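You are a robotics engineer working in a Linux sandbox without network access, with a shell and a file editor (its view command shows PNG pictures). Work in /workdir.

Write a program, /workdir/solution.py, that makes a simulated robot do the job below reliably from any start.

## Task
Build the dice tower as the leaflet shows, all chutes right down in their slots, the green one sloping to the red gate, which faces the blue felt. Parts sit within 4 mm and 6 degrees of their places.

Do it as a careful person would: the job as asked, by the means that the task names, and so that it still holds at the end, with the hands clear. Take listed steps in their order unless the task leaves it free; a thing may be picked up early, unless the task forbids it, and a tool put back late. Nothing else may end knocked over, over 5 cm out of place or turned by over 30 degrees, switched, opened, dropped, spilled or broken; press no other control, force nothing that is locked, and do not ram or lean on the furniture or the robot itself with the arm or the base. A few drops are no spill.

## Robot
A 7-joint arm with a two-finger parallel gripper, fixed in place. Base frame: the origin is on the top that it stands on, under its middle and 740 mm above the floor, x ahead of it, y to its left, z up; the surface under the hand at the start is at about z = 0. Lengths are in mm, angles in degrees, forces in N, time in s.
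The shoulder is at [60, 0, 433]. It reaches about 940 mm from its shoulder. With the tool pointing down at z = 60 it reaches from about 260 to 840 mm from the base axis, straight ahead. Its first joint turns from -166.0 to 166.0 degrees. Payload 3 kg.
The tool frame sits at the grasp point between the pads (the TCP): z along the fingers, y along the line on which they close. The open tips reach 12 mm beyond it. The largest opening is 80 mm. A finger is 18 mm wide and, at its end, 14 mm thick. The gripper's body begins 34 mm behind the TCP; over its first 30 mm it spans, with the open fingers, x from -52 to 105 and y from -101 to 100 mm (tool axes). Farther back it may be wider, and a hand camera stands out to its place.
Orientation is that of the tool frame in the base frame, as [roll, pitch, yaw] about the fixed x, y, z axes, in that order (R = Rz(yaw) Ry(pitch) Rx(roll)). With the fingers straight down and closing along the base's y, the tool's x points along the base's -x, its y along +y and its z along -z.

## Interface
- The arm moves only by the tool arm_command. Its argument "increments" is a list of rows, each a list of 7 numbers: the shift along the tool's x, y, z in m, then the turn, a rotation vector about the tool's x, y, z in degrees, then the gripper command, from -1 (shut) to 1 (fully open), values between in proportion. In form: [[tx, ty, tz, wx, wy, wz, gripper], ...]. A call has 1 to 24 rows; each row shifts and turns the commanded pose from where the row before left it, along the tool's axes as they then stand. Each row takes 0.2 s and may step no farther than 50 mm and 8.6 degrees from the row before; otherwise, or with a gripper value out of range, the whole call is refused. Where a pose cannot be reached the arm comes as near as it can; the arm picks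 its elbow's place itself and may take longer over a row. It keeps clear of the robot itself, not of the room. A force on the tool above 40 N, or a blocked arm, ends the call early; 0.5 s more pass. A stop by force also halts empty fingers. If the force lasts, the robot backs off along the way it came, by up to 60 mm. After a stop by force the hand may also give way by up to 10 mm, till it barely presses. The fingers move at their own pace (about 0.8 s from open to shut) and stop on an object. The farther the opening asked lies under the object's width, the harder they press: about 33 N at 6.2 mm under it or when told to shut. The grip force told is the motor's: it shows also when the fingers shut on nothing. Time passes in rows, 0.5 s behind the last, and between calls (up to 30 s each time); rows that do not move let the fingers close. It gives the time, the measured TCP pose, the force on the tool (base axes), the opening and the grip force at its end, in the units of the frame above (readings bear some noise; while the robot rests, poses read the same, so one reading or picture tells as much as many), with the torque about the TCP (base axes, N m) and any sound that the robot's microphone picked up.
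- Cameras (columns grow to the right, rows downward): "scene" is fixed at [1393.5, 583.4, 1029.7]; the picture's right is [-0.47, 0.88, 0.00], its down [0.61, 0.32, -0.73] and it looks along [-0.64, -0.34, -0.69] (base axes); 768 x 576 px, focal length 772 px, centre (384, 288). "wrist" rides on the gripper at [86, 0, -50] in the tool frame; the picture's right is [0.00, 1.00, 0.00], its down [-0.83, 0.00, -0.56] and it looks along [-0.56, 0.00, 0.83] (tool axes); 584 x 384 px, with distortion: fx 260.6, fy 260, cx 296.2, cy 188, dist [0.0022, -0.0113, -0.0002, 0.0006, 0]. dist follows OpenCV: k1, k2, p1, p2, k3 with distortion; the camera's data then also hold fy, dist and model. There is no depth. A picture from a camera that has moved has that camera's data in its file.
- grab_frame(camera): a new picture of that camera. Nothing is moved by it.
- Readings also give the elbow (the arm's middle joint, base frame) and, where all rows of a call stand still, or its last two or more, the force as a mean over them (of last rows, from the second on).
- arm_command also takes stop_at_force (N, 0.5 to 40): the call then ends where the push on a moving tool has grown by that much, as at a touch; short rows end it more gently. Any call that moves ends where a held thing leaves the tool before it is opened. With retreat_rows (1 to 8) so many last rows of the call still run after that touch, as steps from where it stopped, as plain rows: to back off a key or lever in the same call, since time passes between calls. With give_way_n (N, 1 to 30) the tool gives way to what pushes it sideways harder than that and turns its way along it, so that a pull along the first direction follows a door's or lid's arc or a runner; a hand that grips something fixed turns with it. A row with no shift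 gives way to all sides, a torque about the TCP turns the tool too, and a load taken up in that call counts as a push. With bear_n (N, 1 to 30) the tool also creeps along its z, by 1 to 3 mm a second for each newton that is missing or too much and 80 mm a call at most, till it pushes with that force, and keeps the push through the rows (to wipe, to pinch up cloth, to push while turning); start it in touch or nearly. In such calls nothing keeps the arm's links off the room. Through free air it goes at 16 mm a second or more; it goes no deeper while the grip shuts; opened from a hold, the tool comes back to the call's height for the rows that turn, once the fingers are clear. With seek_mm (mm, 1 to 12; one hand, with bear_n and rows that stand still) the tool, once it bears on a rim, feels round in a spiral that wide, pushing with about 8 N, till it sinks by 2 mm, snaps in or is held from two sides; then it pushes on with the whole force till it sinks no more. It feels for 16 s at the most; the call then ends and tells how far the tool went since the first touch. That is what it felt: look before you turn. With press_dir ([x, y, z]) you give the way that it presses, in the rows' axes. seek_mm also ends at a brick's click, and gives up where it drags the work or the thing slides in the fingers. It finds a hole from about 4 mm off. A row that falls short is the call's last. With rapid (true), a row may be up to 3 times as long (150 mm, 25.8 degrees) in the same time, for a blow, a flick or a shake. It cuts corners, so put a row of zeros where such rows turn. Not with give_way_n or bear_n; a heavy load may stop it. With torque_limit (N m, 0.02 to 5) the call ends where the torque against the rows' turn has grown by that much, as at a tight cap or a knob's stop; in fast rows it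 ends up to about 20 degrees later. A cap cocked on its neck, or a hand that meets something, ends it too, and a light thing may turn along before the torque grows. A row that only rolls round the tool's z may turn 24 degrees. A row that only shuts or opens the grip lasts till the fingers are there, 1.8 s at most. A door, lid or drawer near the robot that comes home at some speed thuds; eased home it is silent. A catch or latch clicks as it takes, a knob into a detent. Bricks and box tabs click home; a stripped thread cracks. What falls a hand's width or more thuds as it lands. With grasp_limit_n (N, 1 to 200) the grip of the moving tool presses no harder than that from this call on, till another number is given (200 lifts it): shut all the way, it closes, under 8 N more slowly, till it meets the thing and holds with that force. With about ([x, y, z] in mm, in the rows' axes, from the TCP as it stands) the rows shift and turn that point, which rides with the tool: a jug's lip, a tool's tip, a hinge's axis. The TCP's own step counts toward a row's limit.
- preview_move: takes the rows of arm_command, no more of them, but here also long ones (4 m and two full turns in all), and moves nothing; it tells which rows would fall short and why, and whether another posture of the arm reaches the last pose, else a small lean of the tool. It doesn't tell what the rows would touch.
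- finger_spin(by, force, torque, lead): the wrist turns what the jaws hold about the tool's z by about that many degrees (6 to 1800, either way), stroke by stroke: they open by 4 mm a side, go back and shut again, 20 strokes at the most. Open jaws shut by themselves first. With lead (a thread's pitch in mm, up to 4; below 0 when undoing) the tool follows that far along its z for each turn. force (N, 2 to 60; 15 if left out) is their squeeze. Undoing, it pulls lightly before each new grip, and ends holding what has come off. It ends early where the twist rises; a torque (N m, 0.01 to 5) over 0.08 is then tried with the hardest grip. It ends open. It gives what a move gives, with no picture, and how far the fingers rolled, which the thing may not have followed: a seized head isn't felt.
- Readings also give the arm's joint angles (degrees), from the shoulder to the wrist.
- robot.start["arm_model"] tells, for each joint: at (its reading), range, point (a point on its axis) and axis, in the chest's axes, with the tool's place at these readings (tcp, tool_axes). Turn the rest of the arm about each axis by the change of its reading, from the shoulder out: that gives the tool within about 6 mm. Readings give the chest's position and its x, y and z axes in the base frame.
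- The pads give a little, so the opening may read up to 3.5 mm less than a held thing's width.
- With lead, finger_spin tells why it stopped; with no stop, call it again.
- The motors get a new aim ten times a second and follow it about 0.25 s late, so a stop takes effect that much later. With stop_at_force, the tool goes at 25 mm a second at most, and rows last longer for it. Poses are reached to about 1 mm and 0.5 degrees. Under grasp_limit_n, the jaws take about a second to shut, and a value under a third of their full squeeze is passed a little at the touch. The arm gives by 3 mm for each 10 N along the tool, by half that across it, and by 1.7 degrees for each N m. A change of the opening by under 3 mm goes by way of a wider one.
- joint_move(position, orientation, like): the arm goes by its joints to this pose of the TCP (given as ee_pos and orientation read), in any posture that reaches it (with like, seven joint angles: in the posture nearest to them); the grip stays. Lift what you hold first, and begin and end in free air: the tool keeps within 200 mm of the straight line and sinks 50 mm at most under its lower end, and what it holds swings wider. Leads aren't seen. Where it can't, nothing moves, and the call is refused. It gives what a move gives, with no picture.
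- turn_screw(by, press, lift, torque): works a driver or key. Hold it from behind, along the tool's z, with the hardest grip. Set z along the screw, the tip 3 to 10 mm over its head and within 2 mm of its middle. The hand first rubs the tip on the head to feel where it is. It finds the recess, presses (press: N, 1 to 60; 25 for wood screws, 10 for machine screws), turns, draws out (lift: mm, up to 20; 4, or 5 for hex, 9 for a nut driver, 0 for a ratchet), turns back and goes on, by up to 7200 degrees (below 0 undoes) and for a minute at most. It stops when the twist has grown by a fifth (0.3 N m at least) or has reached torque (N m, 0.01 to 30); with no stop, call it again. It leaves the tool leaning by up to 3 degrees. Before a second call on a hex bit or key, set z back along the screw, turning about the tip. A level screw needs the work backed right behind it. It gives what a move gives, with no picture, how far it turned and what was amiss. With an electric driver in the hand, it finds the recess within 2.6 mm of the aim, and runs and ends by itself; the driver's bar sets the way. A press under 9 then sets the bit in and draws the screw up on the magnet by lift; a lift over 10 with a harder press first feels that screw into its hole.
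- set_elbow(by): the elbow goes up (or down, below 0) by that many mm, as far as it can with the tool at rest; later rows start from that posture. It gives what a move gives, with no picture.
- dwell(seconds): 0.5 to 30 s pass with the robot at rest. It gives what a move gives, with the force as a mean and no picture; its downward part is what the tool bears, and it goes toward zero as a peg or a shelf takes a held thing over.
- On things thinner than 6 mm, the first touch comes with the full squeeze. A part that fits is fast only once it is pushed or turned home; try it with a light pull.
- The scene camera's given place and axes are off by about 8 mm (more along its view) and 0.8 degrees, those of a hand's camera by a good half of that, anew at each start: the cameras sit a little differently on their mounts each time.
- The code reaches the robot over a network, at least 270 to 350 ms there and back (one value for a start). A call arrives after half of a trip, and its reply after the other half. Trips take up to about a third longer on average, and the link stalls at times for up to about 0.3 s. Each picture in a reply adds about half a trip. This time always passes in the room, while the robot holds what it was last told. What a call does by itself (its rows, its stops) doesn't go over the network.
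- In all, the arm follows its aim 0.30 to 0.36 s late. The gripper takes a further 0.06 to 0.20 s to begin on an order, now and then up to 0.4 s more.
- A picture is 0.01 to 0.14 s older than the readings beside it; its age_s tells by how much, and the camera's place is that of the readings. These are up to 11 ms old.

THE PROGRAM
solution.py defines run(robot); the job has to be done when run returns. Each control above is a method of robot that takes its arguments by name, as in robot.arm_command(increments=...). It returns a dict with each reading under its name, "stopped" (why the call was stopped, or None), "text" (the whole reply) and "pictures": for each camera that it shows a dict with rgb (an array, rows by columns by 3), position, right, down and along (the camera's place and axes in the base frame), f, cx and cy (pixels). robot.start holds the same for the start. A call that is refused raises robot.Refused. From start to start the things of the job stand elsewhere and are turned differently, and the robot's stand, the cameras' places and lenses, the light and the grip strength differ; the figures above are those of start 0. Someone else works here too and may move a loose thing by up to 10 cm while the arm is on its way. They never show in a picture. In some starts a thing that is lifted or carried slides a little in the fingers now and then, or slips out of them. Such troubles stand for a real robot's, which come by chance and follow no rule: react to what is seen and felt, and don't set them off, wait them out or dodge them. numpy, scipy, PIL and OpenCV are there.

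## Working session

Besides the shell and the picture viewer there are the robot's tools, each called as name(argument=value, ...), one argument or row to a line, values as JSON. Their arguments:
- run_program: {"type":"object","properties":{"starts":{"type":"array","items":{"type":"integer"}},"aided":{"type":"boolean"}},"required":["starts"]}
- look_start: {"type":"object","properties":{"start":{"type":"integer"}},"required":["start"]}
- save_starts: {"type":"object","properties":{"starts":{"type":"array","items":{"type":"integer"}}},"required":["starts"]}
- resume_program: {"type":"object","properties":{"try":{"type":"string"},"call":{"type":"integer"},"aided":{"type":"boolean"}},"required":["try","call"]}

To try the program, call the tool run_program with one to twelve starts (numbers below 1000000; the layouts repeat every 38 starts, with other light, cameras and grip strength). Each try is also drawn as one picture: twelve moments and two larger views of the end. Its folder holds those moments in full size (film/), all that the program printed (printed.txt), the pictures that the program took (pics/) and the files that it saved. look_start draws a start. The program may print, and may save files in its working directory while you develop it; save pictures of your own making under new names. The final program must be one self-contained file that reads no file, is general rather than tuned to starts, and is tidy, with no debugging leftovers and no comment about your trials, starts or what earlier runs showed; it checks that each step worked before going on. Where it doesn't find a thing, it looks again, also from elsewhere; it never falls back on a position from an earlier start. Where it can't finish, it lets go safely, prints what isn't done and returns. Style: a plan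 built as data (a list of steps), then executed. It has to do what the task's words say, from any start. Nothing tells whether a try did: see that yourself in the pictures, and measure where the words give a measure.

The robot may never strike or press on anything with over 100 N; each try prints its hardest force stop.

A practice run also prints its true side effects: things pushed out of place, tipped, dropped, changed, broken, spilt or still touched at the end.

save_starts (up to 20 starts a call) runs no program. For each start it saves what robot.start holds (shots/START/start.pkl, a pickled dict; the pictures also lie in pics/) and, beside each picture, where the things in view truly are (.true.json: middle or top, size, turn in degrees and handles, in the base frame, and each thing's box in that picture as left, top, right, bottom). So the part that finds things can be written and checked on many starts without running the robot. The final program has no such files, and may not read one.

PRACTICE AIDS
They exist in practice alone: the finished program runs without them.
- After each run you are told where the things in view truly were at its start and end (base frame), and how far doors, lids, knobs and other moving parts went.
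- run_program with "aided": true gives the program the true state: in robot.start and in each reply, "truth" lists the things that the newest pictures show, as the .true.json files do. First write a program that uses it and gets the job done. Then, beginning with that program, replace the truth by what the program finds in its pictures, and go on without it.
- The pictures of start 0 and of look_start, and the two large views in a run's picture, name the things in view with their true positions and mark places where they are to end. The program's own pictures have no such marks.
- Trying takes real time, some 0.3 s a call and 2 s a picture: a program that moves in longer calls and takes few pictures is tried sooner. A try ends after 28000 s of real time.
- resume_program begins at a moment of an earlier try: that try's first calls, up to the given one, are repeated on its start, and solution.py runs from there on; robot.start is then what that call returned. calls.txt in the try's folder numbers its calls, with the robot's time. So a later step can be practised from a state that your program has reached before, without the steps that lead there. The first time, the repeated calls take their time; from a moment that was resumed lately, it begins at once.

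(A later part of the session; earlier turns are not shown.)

```bash
cd /workdir && cat src/j_* src/k_* && cat dev_tail.py
```

```text
# ---------------------------------------------------------------------------------- building

RIM_GRIPS = [(shift(x, y, 26) @ rz(yaw + turn) @ DOWN, x / 600)
             for x, y, yaw in ((15, 47, 0), (15, -47, 0), (60, 47, 0), (60, -47, 0), (102, 0, 90)) for turn in (0, 180)]
# Moves of the base with their costs; those that leave it within 45 mm and 27 degrees of its place come first.
BASE_MOVES = sorted(((np.hypot(x, y) / 500 + abs(turn) / 300 + 0.15 * (np.hypot(x, y) > 45 or abs(turn) > 27),
                      shift(x, y) @ rz(turn))
                     for x, y, turn in grid(span(60, 7), span(60, 7), (0, 13, -13, 26, -26, 40, -40, 55, -55, 70, -70))),
                    key=lambda option: option[0])


class Builder(Handler):
    """Puts the parts into the tower."""

    # ---- making room

    def reach_of(self, fittings, base):
        """How easily the arm gets to the hardest of some parts' places, with the base at a pose."""
        boxes, least = self.boxes(["base", *self.built, *(fitting.part for fitting in fittings)]), 1.0
        for fitting in fittings:
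            best = 0.0
            for path in self.paths(fitting, fitting.grips[0].pose, base @ TOWER):
                if best < least:
                    best = usable_postures([path[0], path[-1]], boxes, finger_balls(14), 8.0)[1].max(initial=best)
            least = min(least, best)
        return least

    def base_fits(self, target):
        """Whether the base can slide to a pose without touching anything or nearing the table's front edge."""
        base, table = self.things["base"].pose, inv(self.table_frame())
        rim = np.array([apply(between(base, target, share), border(105, 50, 8, 9).tolist() + grid(
            (-105, 105), (-50, 50), 8).tolist()) for share in np.linspace(0, 1, 7)])
        room = box_clearance(np.pad(rim, ((0, 0), (0, 0), (0, 1))), self.boxes(["base", *self.built]) + STAND)
        return room.min() >= min(room[0], 12) and (table @ target)[1, 3] >= min((table @ base)[1, 3] - 5, -40)

    def base_grip(self, target):
        """A grip on the rim of the base's felt tray that can slide it to a pose: the tool's path and first posture."""
        base, best, choice = self.things["base"].pose, -np.inf, None
        for grip, cost in RIM_GRIPS:
            slide = [between(base, target, share) @ grip for share in np.linspace(0, 1, 4)]
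            path = [up(50) @ slide[0], *slide, up(50) @ slide[-1]]
            value, _, q = best_posture([path], self.boxes(["base", *self.built]), self.hand.q, finger_balls(24), 8.0)
            if value - cost > best and rate(q[None], path[:2], self.boxes(["base"]), finger_balls(24))[0] > 0:
                best, choice = value - cost, (grip, q)
        return choice

    def slide_base(self, target, grip, q):
        """Takes the base by its rim and slides it on the table."""
        hand, base = self.hand, self.things["base"]
        self.go(q)
        hand.set_jaws(24)
        if not self.confirm_base(self.picture()):
            self.locate("base")
            raise Trouble("the base has moved")
        self.way_out = [up(50) @ base.pose @ grip]
        hand.move(up(25) @ base.pose @ grip, mm=10)
        if hand.feel(base.pose @ grip, force=8, mm=3):
            raise Trouble("the fingers met something at the base")
        hand.set_jaws(0)
        trace("closed on rim", hand.opening)
        if abs(hand.opening - 5.5) < 2.5:
            hand.feel(*(between(base.pose, target, share) @ grip for share in np.linspace(0, 1, 6)[1:]), force=20, mm=3)
            self.set_pose("base", level(hand.aim @ inv(grip)))
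        hand.set_jaws(24)
        self.way_out = [up(50) @ hand.aim]
        self.leave()
        if not self.measure("base", [self.picture()], (3, 3, 0, 0, 0, 2), 0.5):
            self.locate("base")

    def make_room(self, fittings):
        """Turns and shifts the base, as little as will do, if the arm cannot get at the places of these parts."""
        for _ in range(3):
            base = self.things["base"].pose
            now = self.reach_of(fittings, base)
            trace("reach", now)
            if now > 0.4:
                return
            best, choice = now + 0.1, None
            for cost, move in BASE_MOVES:
                if 0.7 - cost < best:
                    break
                if self.base_fits(base @ move):
                    ease = self.reach_of(fittings, base @ move)
                    grip = self.base_grip(base @ move) if min(ease, 0.7) - cost > best else None
                    if grip:
                        best, choice = min(ease, 0.7) - cost, (base @ move, *grip)
            if choice is None:
                break
            trace("slide base", untwist(inv(base) @ choice[0]), best)
            self.slide_base(*choice)
        if self.reach_of(fittings, self.things["base"].pose) <= 0:
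            raise Trouble("the arm cannot get at the tower")

    # ---- picking

    def view_plate(self, part):
        """Measures a plate where it stands, and which way round; returns the picture if it is there."""
        height = part.shape.middle[2] * 2
        yaw = heading(part.pose[:3, 0])
        picture = self.look(apply(part.pose, (0, 0, height * 0.62)),
                            [yaw + turn for turn in (55, 125, -55, -125, 80, -100, 100, -80)],
                            (42, 52), (190, 230) if height > 100 else (140, 180), part)
        poses = [part.pose @ rz(turn) for turn in (0, 180)[:1 + (part.shape is SIDE_WALL)]]
        pose, quality = best_fit([picture], part, poses, self.known([part.name]), [(4, 3, 0.1, 0.2, 0.1, 1.2)])
        if quality < 0.45:
            return None
        part.pose = pose
        return picture

    def view_crown(self, crown):
        centre = apply(crown.pose, crown.shape.middle)
        picture = self.look(centre, outward(centre, 0, 40, -40, 80, -80, 120, -120, 180), (70, 58, 45), (160, 200, 260), crown)
        return picture if self.measure("crown", [picture], (2.5, 2.5, 0.3, 0, 0, 2), 0.45) else None

    def find(self, part):
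        """Returns a close picture of a part where it waits, or None; looks further round if it has been moved."""
        if part.shape is not CROWN:
            picture = self.view_plate(part)
            if picture is None and part.name in self.racked:
                self.locate(RACKS[part.name][0])
                picture = self.view_plate(part)
            return picture
        picture = self.view_crown(part) if part.pose is not None else None
        for name in ("crown", "wall tray", "base", "chute tray"):
            pose = self.things[name].pose
            if picture is None and pose is not None and self.spot_crown(self.overview(pose[:3, 3]), pose[:3, 3], 300):
                picture = self.view_crown(part)
        return picture

    def pick(self, part, fitting):
        """Takes a part from where it stands ready; if it is not there or cannot be taken, it counts as astray."""
        picture = None
        with contextlib.suppress(OutOfReach):
            picture = self.find(part)
        choice = picture and self.choose_grip(part, fitting.grips, fitting)
        if choice:
            self.take(part, *choice, [picture])
            return
        self.astray[part.name] = (self.tower if part.pose is None else part.pose)[:3, 3]
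        self.make_room([fitting])
        raise Trouble(f"the {part.name} does not stand ready")

    # ---- placing

    def aim_at(self, part, fitting, seat, picture):
        """Where a picture from the hand shows the seat to be, or None if the tower has moved."""
        self.check_hold(part, picture)
        seen = self.confirm_base(picture)
        place = self.tower @ seat
        offsets = []
        for name in fitting.guides:
            wall = self.things[name]
            seen |= self.measure(name, [picture], (0.4, 0.4, 0.1, 0.8, 0.2, 0.5), 0.55, (0, 0, TAB))
            offsets.append(apply(wall.pose, Z * (seat @ shift(*part.shape.middle))[2, 3]))
            trace("wall", name, untwist(inv(self.tower) @ wall.pose)[[0, 1, 5]], apply(inv(self.tower), offsets[-1]))
        if not seen:
            return None
        if offsets:
            middle = apply(inv(self.tower), np.mean(offsets[:2], 0))
            if len(offsets) > 2:
                middle[0] = apply(inv(self.tower), np.mean(offsets[2:], 0))[0]
            place = self.tower @ shift(*middle[:2]) @ seat
        return place

    def carry(self, part, fitting):
        """Brings the held part to the mouth of its seat; returns the seat and the hand's error there."""
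        hand = self.hand
        for _ in range(3):
            seat = fitting.seats[self.bring(part, fitting)]
            place = self.aim_at(part, fitting, seat, self.picture())
            if place is not None:
                way = [shift(*self.tower[:3, :3] @ offset) @ place @ inv(part.pose) for offset in fitting.approach]
                self.way_out = way[1::-1]
                if hand.feel(way[1], force=5, mm=4):
                    raise Trouble(f"the {part.name} met something on its way")
                if hand.feel(way[2], force=5, mm=2.5):
                    hand.move(shift(*4 * place[:3, 2]) @ hand.aim)
                hand.rest()
                picture = self.picture()
                place = self.aim_at(part, fitting, seat, picture)
                if place is not None:
                    return place, self.hand_error(part, picture)
                self.leave()
            self.locate("base")
        raise Trouble("the base does not stay in its place")

    def press(self, part, fitting, turn, along):
        """Presses on a plate's top edge, so far from its middle, with the shut fingertips; tells how high it stands."""
        hand = self.hand
        grip = part.pose @ frame(turn, part.shape.middle * 2 + along * X - turn @ fingertip(turn)) @ frame(turn.T)
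        over = [grip @ up(height) @ frame(turn) for height in (22, 6, -6, 50)]
        rise = (inv(part.pose) @ over[0])[2, 3] - (inv(part.pose) @ hand.aim)[2, 3]
        hand.move(shift(*rise * part.pose[:3, 2]) @ hand.aim, over[0], mm=6)
        self.way_out = over[3:]
        hand.set_jaws(0)
        if not hand.feel(over[1], force=fitting.force, mm=2.5):
            hand.feel(over[2], force=fitting.force)
        trace("press", along, (inv(grip) @ hand.pose)[2, 3])
        return (inv(grip) @ hand.pose)[2, 3]

    def press_home(self, part, fitting):
        """Presses a plate down till the depth of the touch shows that it is home; if it is cocked, on either end."""
        if abs((inv(part.pose) @ self.hand.aim)[1, 1]) < 0.9:
            paths = [[part.pose @ up(height) @ grip.pose for height in (75, 35)] for grip in fitting.grips]
            _, _, q = best_posture(paths, self.boxes([part.name]), self.hand.q, NO_LOAD)
            if q is not None:
                self.go(q)
        turn = (inv(part.pose) @ self.hand.aim)[:3, :3]
        height = self.press(part, fitting, turn, 0)
        if height > 3:
            for along in (14, -14, 14, 0):
                height = self.press(part, fitting, turn, along)
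        if height < -4:
            self.built.remove(part.name)
            self.astray[part.name], part.pose = part.pose[:3, 3], None
            raise Trouble(f"the {part.name} is gone from its place")
        if height > 3:
            raise Trouble(f"the {part.name} is not home")
        self.leave()
        self.measure(part.name, [self.picture()], (0.5, 0.5, 1, 1, 0.5, 0.5), 0.4)

    def check_crown(self, crown):
        """Sees that the crown sits right down on the walls."""
        self.leave()
        seat = crown.pose
        seen = self.measure(crown.name, [self.picture()], (1, 1, 4, 2, 2, 1), 0.4)
        distance, angle = gap(seat, crown.pose)
        trace("crown", seen, distance, angle)
        if not seen or distance > 4 or angle > 4:
            self.built.remove(crown.name)
            self.astray[crown.name] = seat[:3, 3]
            raise Trouble("the crown does not sit")

    def install(self, name):
        part, fitting = self.things[name], FITTINGS[name]
        for _ in range(3):
            if name in self.astray:
                self.rescue(part)
        if name in self.astray:
            raise Trouble(f"the {name} cannot be stood up")
        if name not in self.built:
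            if not part.held:
                self.pick(part, fitting)
            place, error = self.carry(part, fitting)
            self.feel_in(part, fitting, place, error)
            self.release(part, place, shift(*75 * place[:3, 2]) @ self.hand.aim)
            self.built.append(name)
        if part.shape is CROWN:
            self.check_crown(part)
        else:
            self.press_home(part, fitting)

    # ---- when something has gone wrong

    def recover(self, afresh):
        """Gets the hand into free air and notes a lost part; for a fresh start, a held one is set down."""
        self.hand.rest()
        part = self.in_hand()
        if part and self.hand.opening < 2:
            self.astray[part.name] = apply(self.hand.pose @ part.pose, part.shape.middle)
            part.pose, part.held = None, False
        self.leave()
        if afresh and self.in_hand():
            self.put_down(part, self.berths(part))

    def stand_down(self):
        """Leaves the hand empty and clear of the work."""
        hand = self.hand
        try:
            self.recover(afresh=True)
        except Trouble:
            if self.in_hand():
                hand.feel(up(-hand.aim[2, 3]) @ hand.aim, force=4, mm=3)
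                hand.set_jaws(hand.opening + 20)
        hand.move(up(60) @ hand.aim)


# ------------------------------------------------------------------------------------ the plan

Step = namedtuple("Step", "title action arguments")

ATTEMPTS = 7
CHUTES = [FITTINGS[name] for name in ("green chute", "first yellow chute", "second yellow chute")]

PLAN = [
    Step("find the kit", Builder.survey, ()),
    Step("measure the camera's mount", Builder.calibrate_camera, ()),
    Step("set the base to hand", Builder.make_room, (CHUTES,)),
    Step("stand the first side wall", Builder.install, ("first side wall",)),
    Step("stand the second side wall", Builder.install, ("second side wall",)),
    Step("keep the base to hand", Builder.make_room, (CHUTES,)),
    Step("slide in the green chute", Builder.install, ("green chute",)),
    Step("slide in the middle chute", Builder.install, ("first yellow chute",)),
    Step("slide in the top chute", Builder.install, ("second yellow chute",)),
    Step("stand the red gate wall", Builder.install, ("red wall",)),
    Step("stand the blue wall", Builder.install, ("blue wall",)),
    Step("put on the crown", Builder.install, ("crown",)),
]


def carry_out(builder, step):
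    """Tries a step till it works, a few times at the most; tells whether it did."""
    for attempt in range(ATTEMPTS):
        try:
            if attempt:
                builder.recover(afresh=attempt % 2 == 0)
            step.action(builder, *step.arguments)
            return True
        except Trouble as trouble:
            print(f"Trying to {step.title}: {trouble}.")
    return False


def run(robot):
    builder = Builder(robot)
    for index, step in enumerate(PLAN):
        if not carry_out(builder, step):
            carry_out(builder, Step("stand down", Builder.stand_down, ()))
            print("Not done: " + ", ".join(left.title for left in PLAN[index:]) + ".")
            return
    print("The dice tower is built.")


# ======== dev wrapper ========
import pickle, base64, os, sys, time as _time, traceback
np.set_printoptions(precision=2, suppress=True, linewidth=250)
_OFF = 0
_S = dict(calls=0, pics=0, fits=0, B=None, t0=_time.time())
def _fmt(a):
    if isinstance(a, (float, np.floating)): return f"{a:.2f}"
    if isinstance(a, (list, tuple)): return "[" + " ".join(_fmt(x) for x in a) + "]"
    return str(a)
def trace(*a):
    with open("trace.txt", "a") as f: f.write(f"[{_S['calls']}] " + " ".join(_fmt(x) for x in a) + "\n")
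class _Count:
    def __init__(s, r): s._r = r; s.start = r.start; s.Refused = r.Refused
    def __getattr__(s, n):
        f = getattr(s._r, n)
        def g(**k):
            _S['calls'] += 1
            if _time.time() - _S['t0'] > 4200: raise RuntimeError('dev time limit')
            try: r = f(**k)
            except s.Refused as e:
                _S['calls'] -= 1
                trace('REFUSED', n, str(e), np.array(_S.get('q', [0])), np.array(k.get('like', [0]))); raise
            _S['q'] = r.get('joint angles', _S.get('q')); _S['text'] = r.get('text')
            if r.get('stopped'): trace('STOP', n, r['stopped'][:60], r.get('ft_force'), r.get('wrist_torque')); open('stops.txt', 'a').write(r['text'] + '\n\n')
            _S['t'] = r.get('time', _S.get('t')); _S['f'] = r.get('ft_force'); _S['tq'] = r.get('wrist_torque')
            if 'truth' in r: _S['truth'] = r['truth']
            if n == 'joint_move': trace('  hop', np.array(r['joint angles']), np.array(r['ee_pos']), r['grip_width'], r['time'])
            for key in r:
                if 'sound' in key or 'micro' in key or 'heard' in key: trace('SOUND', key, r[key])
            return r
        return g
_pic0 = Room.picture
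def _pic(self, camera="wrist", data=None):
    d = data or self.hand.robot.grab_frame(camera=camera)["pictures"][camera]
    p = _pic0(self, camera, d); p.n = _S['pics'] = _S['pics'] + 1
    trace('pic', p.n, camera)
    T = _S.get('truth')
    if T is not None:
        T = T['things'] if isinstance(T, dict) else T
        for t in self.things.values():
            if t.held and T:
                est = apply(t.seen_at(p), t.shape.middle)
                b = min(T, key=lambda e: np.linalg.norm(np.array(e['centre']) - est))
                trace('  TRUTH held', b['name'], 'err(tool)', (np.array(b['centre']) - est) @ self.hand.pose[:3, :3], 'tilt', b['tilt'], 'est', np.degrees(np.arccos(t.seen_at(p)[2, 2])), 'yaw', b['yaw'], 'est', heading(t.seen_at(p)[:3, 0]))
    pickle.dump(dict(data={k: v for k, v in d.items() if k != 'rgb'}, png=cv2.imencode('.png', np.asarray(d['rgb']))[1], camera=camera, q=self.hand.q, opening=self.hand.opening, corr=self.correction[camera].copy(), white=p.white,
                     things={n: (t.pose, t.held) for n, t in self.things.items()}, pose=self.hand.pose, truth=T), open(f"p{p.n:03d}.pkl", "wb"))
    return p
Room.picture = _pic
_fit0 = fit
def fit(pictures, thing, others, doubt, pivot=(0, 0, 0), **k):
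    before = thing.pose
    r = _fit0(pictures, thing, others, doubt, pivot, **k)
    _S['fits'] += 1
    trace('  fit', _S['fits'], thing.name, 'held' if thing.held else '', 'pics', [getattr(p, 'n', 0) for p in pictures], f"q {r.quality:.2f} n {r.count}", r.moved, r.spread)
    with open("fits.pkl", "ab") as f:
        pickle.dump(dict(id=_S['fits'], name=thing.name, held=thing.held, before=before, after=thing.pose, pics=[getattr(p, 'n', 0) for p in pictures], corr=pictures[0].correction.copy(), doubt=doubt, pivot=pivot, others=[(o.name, o.pose, o.held) for o in others if o is not thing]), f)
    return r
def _state(B):
    d = {k: v for k, v in B.__dict__.items() if k not in ('hand', 'things', 'scene_pictures')}
    return dict(d=d, things={n: {k: v for k, v in t.__dict__.items() if k != 'shape'} for n, t in B.things.items()}, aim=B.hand.aim, jaws=B.hand.jaws, calls=_S['calls'], pics=_S['pics'], fits=_S['fits'])
def _wrap(i, step):
    def action(B, *a):
        if _RESUME is not None and i < _RESUME['step'] + _OFF: return
        if _RESUME is not None and not _S.get('loaded'):
            _S['loaded'] = True
            B.__dict__.update(_RESUME['d'])
            for n, v in _RESUME['things'].items(): B.things[n].__dict__.update(v)
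            B.hand.aim, B.hand.jaws = B.hand.pose if _RESUME['aim'] is None else _RESUME['aim'], _RESUME['jaws']
            _S.update(calls=_RESUME['calls'], pics=_RESUME['pics'], fits=_RESUME['fits'])
            if _PATCH: exec(_PATCH)
            if B.in_hand() and B.hand.opening < 2: B.recover(False)
        if i > _LAST: return
        if not os.path.exists(f"ck{i}.pkl"):
            pickle.dump(dict(_state(B), step=i), open(f"ck{i}.pkl", "wb"))
        trace('==== step', i, step.title, 't', _S.get('t'), 'cpu', _time.process_time())
        try: return step.action(B, *a)
        except Exception as e:
            pickle.dump(dict(_state(B), step=i, q=B.hand.q, opening=B.hand.opening), open(f"ckT{_S['calls']}.pkl", "wb"))
            trace('TROUBLE', repr(e) if isinstance(e, Trouble) else traceback.format_exc()); open('stops.txt', 'a').write(str(_S.get('text')) + '\n\n'); raise
    return step._replace(action=action)
PLAN = [_wrap(i, s) for i, s in enumerate(PLAN)]
_run0 = run
_rec0 = Builder.recover
def _rec(self, afresh):
    trace('NOTE recover', afresh)
    try: _rec0(self, afresh)
    except Trouble as e: trace('TROUBLE in recover', repr(e)); raise
Builder.recover = _rec
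_goA = Room.go
def _goB(B, q):
    try: _goA(B, q)
    except OutOfReach:
        _S['noway'] = _S.get('noway', 0) + 1; trace('NOTE no way', _S['noway'], B.hand.q, q); pickle.dump(dict(_state(B), q=B.hand.q, goal=q, opening=B.hand.opening), open(f"noway{_S['noway']}.pkl", "wb")); raise
_go0 = _goB
def _go(B, q):
    part = B.in_hand()
    if _DROP and 'drops' not in _S:
        rng = _S['rng'] = np.random.default_rng(int(abs(B.hand.robot.start['ee_pos'][0]) * 100) + int(abs(B.hand.robot.start['pictures']['scene']['position'][0]) * 100))
        _S['drops'] = list(rng.choice(list(FITTINGS), _DROP, replace=False)) if isinstance(_DROP, int) else list(_DROP)
    if _DROP and part and part.name in _S['drops']:
        _S['drops'].remove(part.name); hand = B.hand; rng = _S['rng']
        way = [hand.q] + (route(hand.q, q, B.boxes(), B.load(), 30.) or route(hand.q, q, B.boxes(), B.load(), 15.))
        u = rng.uniform(0.05, .95) * (len(way) - 1); i = int(u)
        for w in way[1:i + 1]: hand.hop(w)
        hand.hop(way[i] + (way[i + 1] - way[i]) * (u - i))
        d = unit((tool_pose(way[i + 1]) - hand.aim)[:3, 3] * [1, 1, 0]); hand.jaws = 0.
        hand.follow([shift(*d * k) @ hand.aim for k in (8, 16, 24, 24)]); hand.rest(1.5); hand.set_jaws(0)
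        trace('NOTE TESTDROP', part.name, hand.aim[:3, 3]); raise Trouble('test drop')
    _go0(B, q)
Room.go = _go
def run(robot):
    robot = _Count(robot)
    if 'orientation' not in robot.start: robot.start = robot.dwell(seconds=0.5)
    _run0(robot)
```

```bash
cd /workdir && cp -r src src_v10 && ls runs | tail -15 && grep -n -E "feel|ledge|TROUBLE|step" runs/033_start122/trace.txt | sed -n 1,70p | cut -c1-200; cat t_st.py
```

```text
030_start200
031_start107
032_start105
033_start120
033_start121
033_start122
033_start123
033_start124
033_start125
033_start126
033_start127
033_start128
033_start129
033_start130
033_start131
1:[0] ==== step 0 find the kit t None cpu 1.42
9:[4] ==== step 1 measure the camera's mount t 6.40 cpu 3.95
45:[28] ==== step 2 set the base to hand t 55.80 cpu 13.88
47:[28] ==== step 3 stand the first side wall t 55.80 cpu 13.98
75:[53] feel True [0. 0.] 49.72 [-0.56  0.11 49.72 -0.09  0.09 -0.25]
77:[55] ledge 29.72
79:[56] feel True [-1.2  0. ] 20.10 [-2.06  0.42 20.1  -0.    0.09  0.2 ]
81:[57] feel True [1.2 0. ] 20.00 [ 0.73  0.85 20.   -0.    0.09  0.2 ]
83:[58] feel True [-2.4  0. ] 20.00 [-3.58  0.3  20.   -0.    0.09  0.1 ]
85:[59] feel True [2.4 0. ] 18.50 [ 1.26  0.24 18.5  -0.    0.09  0.1 ]
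87:[60] feel True [ 0.  -1.2] 18.20 [ 0.72 -1.05 18.2  -0.    0.09  0.1 ]
89:[61] feel True [0.  1.2] 18.40 [-2.53  0.92 18.4  -0.09  0.09  0.25]
91:[62] feel True [-3.6  0. ] 20.00 [-6.11 -1.27 20.   -0.    0.09  0.2 ]
93:[63] feel True [3.6 0. ] 20.00 [ 1.07 -0.01 20.   -0.    0.09  0.2 ]
95:[64] feel True [-1.2 -1.2] 19.90 [-2.76 -1.67 19.9  -0.    0.09  0.2 ]
97:[65] feel True [-1.2  1.2] 19.70 [-4.03  0.23 19.7  -0.    0.19  0.2 ]
99:[66] feel True [ 1.2 -1.2] 19.90 [-1.42 -2.02 19.9  -0.    0.19  0.2 ]
101:[67] feel True [1.2 1.2] 19.80 [-0.7   0.69 19.8  -0.    0.09  0.2 ]
103:[68] feel True [-4.8  0. ] 19.70 [-6.57 -1.34 19.7  -0.    0.19  0.2 ]
105:[69] feel True [4.8 0. ] 19.70 [ 2.84  0.24 19.7  -0.    0.09  0.2 ]
107:[70] feel True [-2.4 -1.2] 19.70 [-4.98 -1.34 19.7  -0.    0.09  0.2 ]
109:[71] feel True [-2.4  1.2] 19.30 [-4.87  0.84 19.3  -0.    0.09  0.2 ]
111:[72] feel True [ 2.4 -1.2] 19.70 [-0.25 -2.31 19.7  -0.    0.19  0.2 ]
113:[73] feel True [2.4 1.2] 19.30 [ 0.44 -0.01 19.3  -0.    0.09  0.2 ]
115:[74] feel True [-6.  0.] 19.50 [-6.81 -0.79 19.5  -0.09  0.09  0.15]
117:[75] feel True [6. 0.] 19.40 [ 5.31  0.03 19.4  -0.    0.09  0.2 ]
119:[76] feel True [ 0.  -2.4] 19.20 [-0.74 -2.25 19.2  -0.    0.09  0.2 ]
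121:[77] feel True [0.  2.4] 19.30 [-1.54  2.25 19.3  -0.    0.09  0.1 ]
123:[78] feel True [-3.6 -1.2] 19.00 [-4.43 -0.96 19.   -0.09  0.09  0.15]
125:[79] feel True [-3.6  1.2] 19.10 [-4.52  1.25 19.1  -0.    0.09  0.2 ]
127:[80] feel True [ 3.6 -1.2] 19.20 [ 2.22 -1.57 19.2  -0.    0.19  0.2 ]
129:[81] feel True [3.6 1.2] 19.10 [ 1.9   1.19 19.1  -0.    0.09  0.2 ]
131:[82] feel True [-7.2  0. ] 19.10 [-7.51 -0.07 19.1  -0.    0.19  0.2 ]
133:[83] feel True [7.2 0. ] 19.00 [ 7.83  0.65 19.   -0.    0.19  0.2 ]
135:[84] feel True [-1.2 -2.4] 19.10 [-0.72 -2.47 19.1  -0.    0.19  0.2 ]
137:[85] feel True [-1.2  2.4] 18.70 [-0.28  2.24 18.7  -0.    0.09  0.2 ]
139:[86] feel True [ 1.2 -2.4] 19.00 [ 2.33 -2.23 19.   -0.    0.09  0.2 ]
141:[87] feel True [1.2 2.4] 18.80 [ 2.41  2.7  18.8  -0.    0.09  0.2 ]
143:[88] feel True [-8.4  0. ] 18.90 [-6.59 -0.8  18.9  -0.    0.09  0.2 ]
145:[90] feel True [8.4 0. ] 18.60 [11.49 -0.69 18.6  -0.    0.19  0.2 ]
147:[92] feel True [-4.8 -1.2] 18.70 [-3.48 -0.65 18.7  -0.09  0.09  0.25]
149:[93] feel True [-4.8  1.2] 18.80 [-2.18  1.62 18.8  -0.    0.09  0.1 ]
151:[94] feel True [ 4.8 -1.2] 18.60 [ 7.36 -1.08 18.6  -0.    0.09  0.1 ]
153:[95] feel True [4.8 1.2] 18.60 [ 7.21  0.66 18.6  -0.    0.09  0.1 ]
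155:[96] feel True [-2.4 -2.4] 18.40 [-0.43 -3.48 18.4  -0.09  0.09  0.15]
157:[97] feel True [-2.4  2.4] 18.50 [-0.28  1.61 18.5  -0.    0.09  0.2 ]
159:[98] feel True [ 2.4 -2.4] 18.40 [ 5.47 -3.19 18.4  -0.    0.19  0.2 ]
161:[99] feel True [2.4 2.4] 18.30 [ 4.81  1.68 18.3  -0.    0.09  0.2 ]
163:[100] feel True [-9.6  0. ] 18.40 [-5.45 -0.55 18.4  -0.    0.09  0.2 ]
165:[102] feel True [9.6 0. ] 18.00 [ 8.75 -1.66 18.   -0.    0.09  0.2 ]
167:[103] feel True [-6.  -1.2] 17.80 [-8.2  -1.83 17.8  -0.    0.09  0.2 ]
169:[104] feel True [-6.   1.2] 17.80 [-6.58 -0.13 17.8  -0.09  0.09  0.15]
171:[105] feel True [ 6.  -1.2] 17.90 [ 4.13 -3.12 17.9  -0.09  0.09  0.15]
173:[106] feel True [6.  1.2] 17.80 [ 4.49  0.42 17.8  -0.    0.09  0.2 ]
175:[107] feel True [-10.8   0. ] 17.60 [-12.66  -2.22  17.6   -0.     0.09   0.1 ]
177:[109] feel True [10.8  0. ] 17.60 [ 8.09 -1.12 17.6  -0.    0.09  0.2 ]
179:[111] feel True [-12.   0.] 17.80 [-13.94  -1.87  17.8   -0.09   0.19   0.15]
181:[113] feel True [12.  0.] 17.70 [ 9.98 -1.76 17.7  -0.    0.09  0.2 ]
183:[115] feel True [-3.6 -2.4] 17.60 [-7.28 -2.6  17.6   0.35  0.19  0.2 ]
185:[116] feel True [-3.6  2.4] 17.60 [-6.36  0.22 17.6  -0.09  0.09  0.15]
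187:[117] feel True [ 3.6 -2.4] 17.70 [ 0.86 -4.31 17.7  -0.17  0.09  0.2 ]
189:[118] feel True [3.6 2.4] 17.20 [ 0.95  0.62 17.2  -0.17  0.09  0.2 ]
191:[123] TROUBLE Trouble('the first side wall is gone from its place')
193:[125] ==== step 3 stand the first side wall t 414.30 cpu 25.75
236:[155] TROUBLE Trouble('the arm was stopped (the held thing left the tool; the commanded pose is now the measured one)')
238:[156] ==== step 3 stand the first side wall t 531.80 cpu 83.80
288:[194] feel True [0. 0.] -0.91 [ 1.07  0.63 -0.91  0.01 -0.06 -0.18]
317:[225] feel True [0. 0.] -0.01 [-0.13  1.12 -0.01 -0.3  -0.03 -0.12]
322:[232] ==== step 4 stand the second side wall t 718.00 cpu 124.66
351:[260] feel True [0. 0.] 0.98 [-0.04  0.22  0.98 -0.    0.04  0.26]
"""offline rescue from a recorded state: run:step:pic"""
from rsim import *
import glob
def load(spec):
    run,step,pic=spec.split(':'); d=glob.glob(f'/workdir/runs/{run}*')[0]; n=int(re.findall(r'start(\d+)',d)[0])%38
    ck=pickle.load(open(f'{d}/ck{step}.pkl','rb')); x=pickle.load(open(f'{d}/p{int(pic)+1:03d}.pkl','rb'))
    R_=Fake2(n); R_.q=x['q']; R_.start=dict(R_.start); R_.thick=5; R_.infeel=False; R_.walls=[]
    B=Sim2(R_); R_.B=B; B.hand.note(R_.reply()); B.hand.aim=B.hand.pose
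    B.__dict__.update(ck['d']); name=PLAN[int(step)].arguments[0]
    if name in B.racked: B.slots[name]=ck['things'][name]['pose']; B.racked.discard(name)
    for m,(pose,held) in x['things'].items(): B.things[m].pose=pose
    return B,name,B.things[name].pose
if __name__=='__main__':
  for spec in sys.argv[1:]:
    B,name,pose=load(spec); attempt(spec,B,name,pose)
```

```bash
cd /workdir && cat show.py | head -50; grep -n -E "seek|inspect|pic |TESTDROP|TROUBLE|step" runs/033_start122/trace.txt | grep -v fit | sed -n 45,110p | cut -c1-160
```

```text
"""show.py run f12 p7 ... : overlays of fits / plain pictures"""
import sys,glob,pickle
from k import *
def rundir(r): return glob.glob(f'/workdir/runs/{r}*')[0]
def getpic(d,n,corr=None):
    x=pickle.load(open(f'{d}/p{n:03d}.pkl','rb')); data=dict(x['data'],rgb=cv2.imdecode(x['png'],1))
    p=Picture(data,x['corr'] if corr is None else corr,x['q'],x['opening'],x['camera']=='wrist',x['white']); p.x=x; p.n=n; return p
def getfits(d):
    out={}
    with open(f'{d}/fits.pkl','rb') as f:
        while True:
            try: x=pickle.load(f); out[x['id']]=x
            except EOFError: return out
def mk(name,pose,held):
    t=Thing(name,SHAPES[name],pose); t.held=held; return t
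def draw(p,things=(),others=(),S=1.6,gamma=.75):
    im=cv2.resize((255*(p.rgb[:,:,::-1]/255)**gamma).astype(np.uint8),None,fx=S,fy=S,interpolation=cv2.INTER_CUBIC)
    for t in things:
        e=find_edges(p,t,list(others),np.zeros(3),3)
        if e is None: continue
        miss,w=nearest_steps(e,np.zeros(len(e.pixels)),.8)
        for u,m,ww in zip(e.pixels,miss,w):
            cv2.circle(im,tuple(np.round(((u+.5)*S-.5)*8).astype(int).tolist()),7,(0,255,0) if ww>.25 else (255,0,255),-1,cv2.LINE_AA,3)
    if p.tool is not None: im=im[::-1,::-1].copy()
    else: im=cv2.resize(im,(int(584*S),int(384*S)))
    cv2.putText(im,str(p.n),(5,25),0,.8,(0,255,255),2)
    return im
def tile(ims,name='v/a.jpg',cols=None):
    cols=cols or (1 if len(ims)==1 else 2 if len(ims)<=4 else 3)
    ims=ims+[np.zeros_like(ims[0])]*(-len(ims)%cols)
    cv2.imwrite('/workdir/'+name,np.vstack([np.hstack(ims[i:i+cols]) for i in range(0,len(ims),cols)]))
if __name__=='__main__':
    d=rundir(sys.argv[1]); ims=[]; S=1.4 if len(sys.argv)<=6 else 1.0
    for a in sys.argv[2:]:
        if a[0]=='f':
            F=getfits(d); fs=[F[int(i)] for i in a[1:].split(',')]; f=fs[0]
            ims.append(draw(getpic(d,f['pics'][-1],f['corr']),[mk(g['name'],g['after'],g['held']) for g in fs],[mk(*o) for o in f['others'] if o[0] not in [g['name'] for g in fs]],S))
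        else: ims.append(draw(getpic(d,int(a[1:])),S=S))
    tile(ims)
273:[182] pic 31 wrist
275:[185] pic 32 wrist
281:[190] pic 33 wrist
285:[192] pic 34 wrist
292:[201] pic 35 wrist
298:[206] pic 36 wrist
302:[212] pic 37 wrist
304:[215] pic 38 wrist
308:[219] pic 39 wrist
312:[223] pic 40 wrist
320:[232] pic 41 wrist
322:[232] ==== step 4 stand the second side wall t 718.00 cpu 124.66
325:[236] pic 42 wrist
331:[241] pic 43 wrist
335:[247] pic 44 wrist
337:[250] pic 45 wrist
342:[255] pic 46 wrist
346:[259] pic 47 wrist
354:[267] pic 48 wrist
356:[267] ==== step 5 keep the base to hand t 793.00 cpu 129.81
358:[267] ==== step 6 slide in the green chute t 793.00 cpu 129.91
361:[271] pic 49 wrist
366:[276] pic 50 wrist
370:[282] pic 51 wrist
372:[285] pic 52 wrist
377:[290] pic 53 wrist
385:[294] pic 54 wrist
397:[304] pic 55 wrist
399:[304] ==== step 7 slide in the middle chute t 881.40 cpu 137.42
403:[309] pic 56 wrist
408:[314] pic 57 wrist
412:[320] pic 58 wrist
414:[323] pic 59 wrist
418:[327] NOTE TESTDROP first yellow chute [517.12 308.03 184.08]
419:[327] TROUBLE Trouble('test drop')
421:[328] ==== step 7 slide in the middle chute t 929.30 cpu 140.56
423:[331] pic 60 wrist
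425:[334] pic 61 wrist
426:[334] seek first yellow chute 0.63 [733.77 299.2   38.1 ]
428:[337] pic 62 wrist
430:[340] pic 63 wrist
432:[343] pic 64 wrist
433:[343] seek first yellow chute 0.74 [721.29 373.27  30.67]
446:[343] inspect 0.82 [720.08 375.08  29.51] [ 0.   -0.06  1.  ]
450:[348] pic 65 wrist
454:[355] pic 66 wrist
456:[358] pic 67 wrist
461:[362] pic 68 wrist
465:[364] pic 69 wrist
471:[371] pic 70 wrist
476:[376] pic 71 wrist
480:[382] pic 72 wrist
482:[385] pic 73 wrist
486:[389] pic 74 wrist
494:[393] pic 75 wrist
506:[403] pic 76 wrist
508:[403] ==== step 8 slide in the top chute t 1112.80 cpu 176.70
511:[407] pic 77 wrist
516:[412] pic 78 wrist
518:[412] TROUBLE Trouble('the second yellow chute has moved')
520:[413] ==== step 8 slide in the top chute t 1132.00 cpu 178.77
523:[417] pic 79 wrist
526:[420] pic 80 wrist
529:[423] pic 81 wrist
532:[426] pic 82 wrist
534:[426] TROUBLE Trouble('cannot find the chute tray')
```

```bash
cd /workdir && grep -h -E "\] (seek|inspect)" runs/0{24,27,29,30,31,32,33}*/trace.txt | wc -l; ls *.py | tr '\n' ' '
```

```text
489
ba.py ba2.py ba3.py cal1.py cal2.py col.py cr.py dev.py dev_tail.py drop_tail.py dset.py e1.py e10.py e11.py e12.py e13.py e14.py e15.py e2.py e3.py e4.py e5.py e6.py e7.py e8.py e9.py ease.py ease2.py ease3.py ed.py exp1.py final.py final_v7.py fit0.py held_set.py k.py lib0.py mont.py multi.py pv.py rawpic.py reach.py rep.py rep2.py rsim.py show.py sim.py slides.py solution.py st.py t1.py t2.py t200.py t3.py t4.py t5.py t6.py t7.py t8.py t9.py t_base.py t_crown.py t_cs.py t_d2.py t_d3.py t_diag.py t_leaf.py t_leaf2.py t_leaf3.py t_leaf4.py t_leaf5.py t_nw.py t_right.py t_slide.py t_spot.py t_st.py t_tray.py t_tray2.py t_v.py t_white.py t_white2.py tab.py top.py top2.py util.py wf.py 
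```

```bash
cd /workdir && python3 dev.py && python3 show.py 033_start122 p60 p61 p62 p63 && cat t_d3.py | head -40
```

```text
from t_d2 import *
from t_diag import flatcase
import traceback
g0=Room.go
def go(B,q):
    try: g0(B,q)
    except OutOfReach:
        traceback.print_stack(limit=4); print(B.hand.q,q,clearance(np.array([B.hand.q,q]),B.boxes(),B.load()),tool_pose(B.hand.q)[:3,3],tool_pose(q)[:3,3],B.hand.opening); raise
Room.go=go
B,name,pose=real(int(sys.argv[2])) if sys.argv[1]=='real' else flatcase(int(sys.argv[2]))
attempt('',B,name,pose)
```

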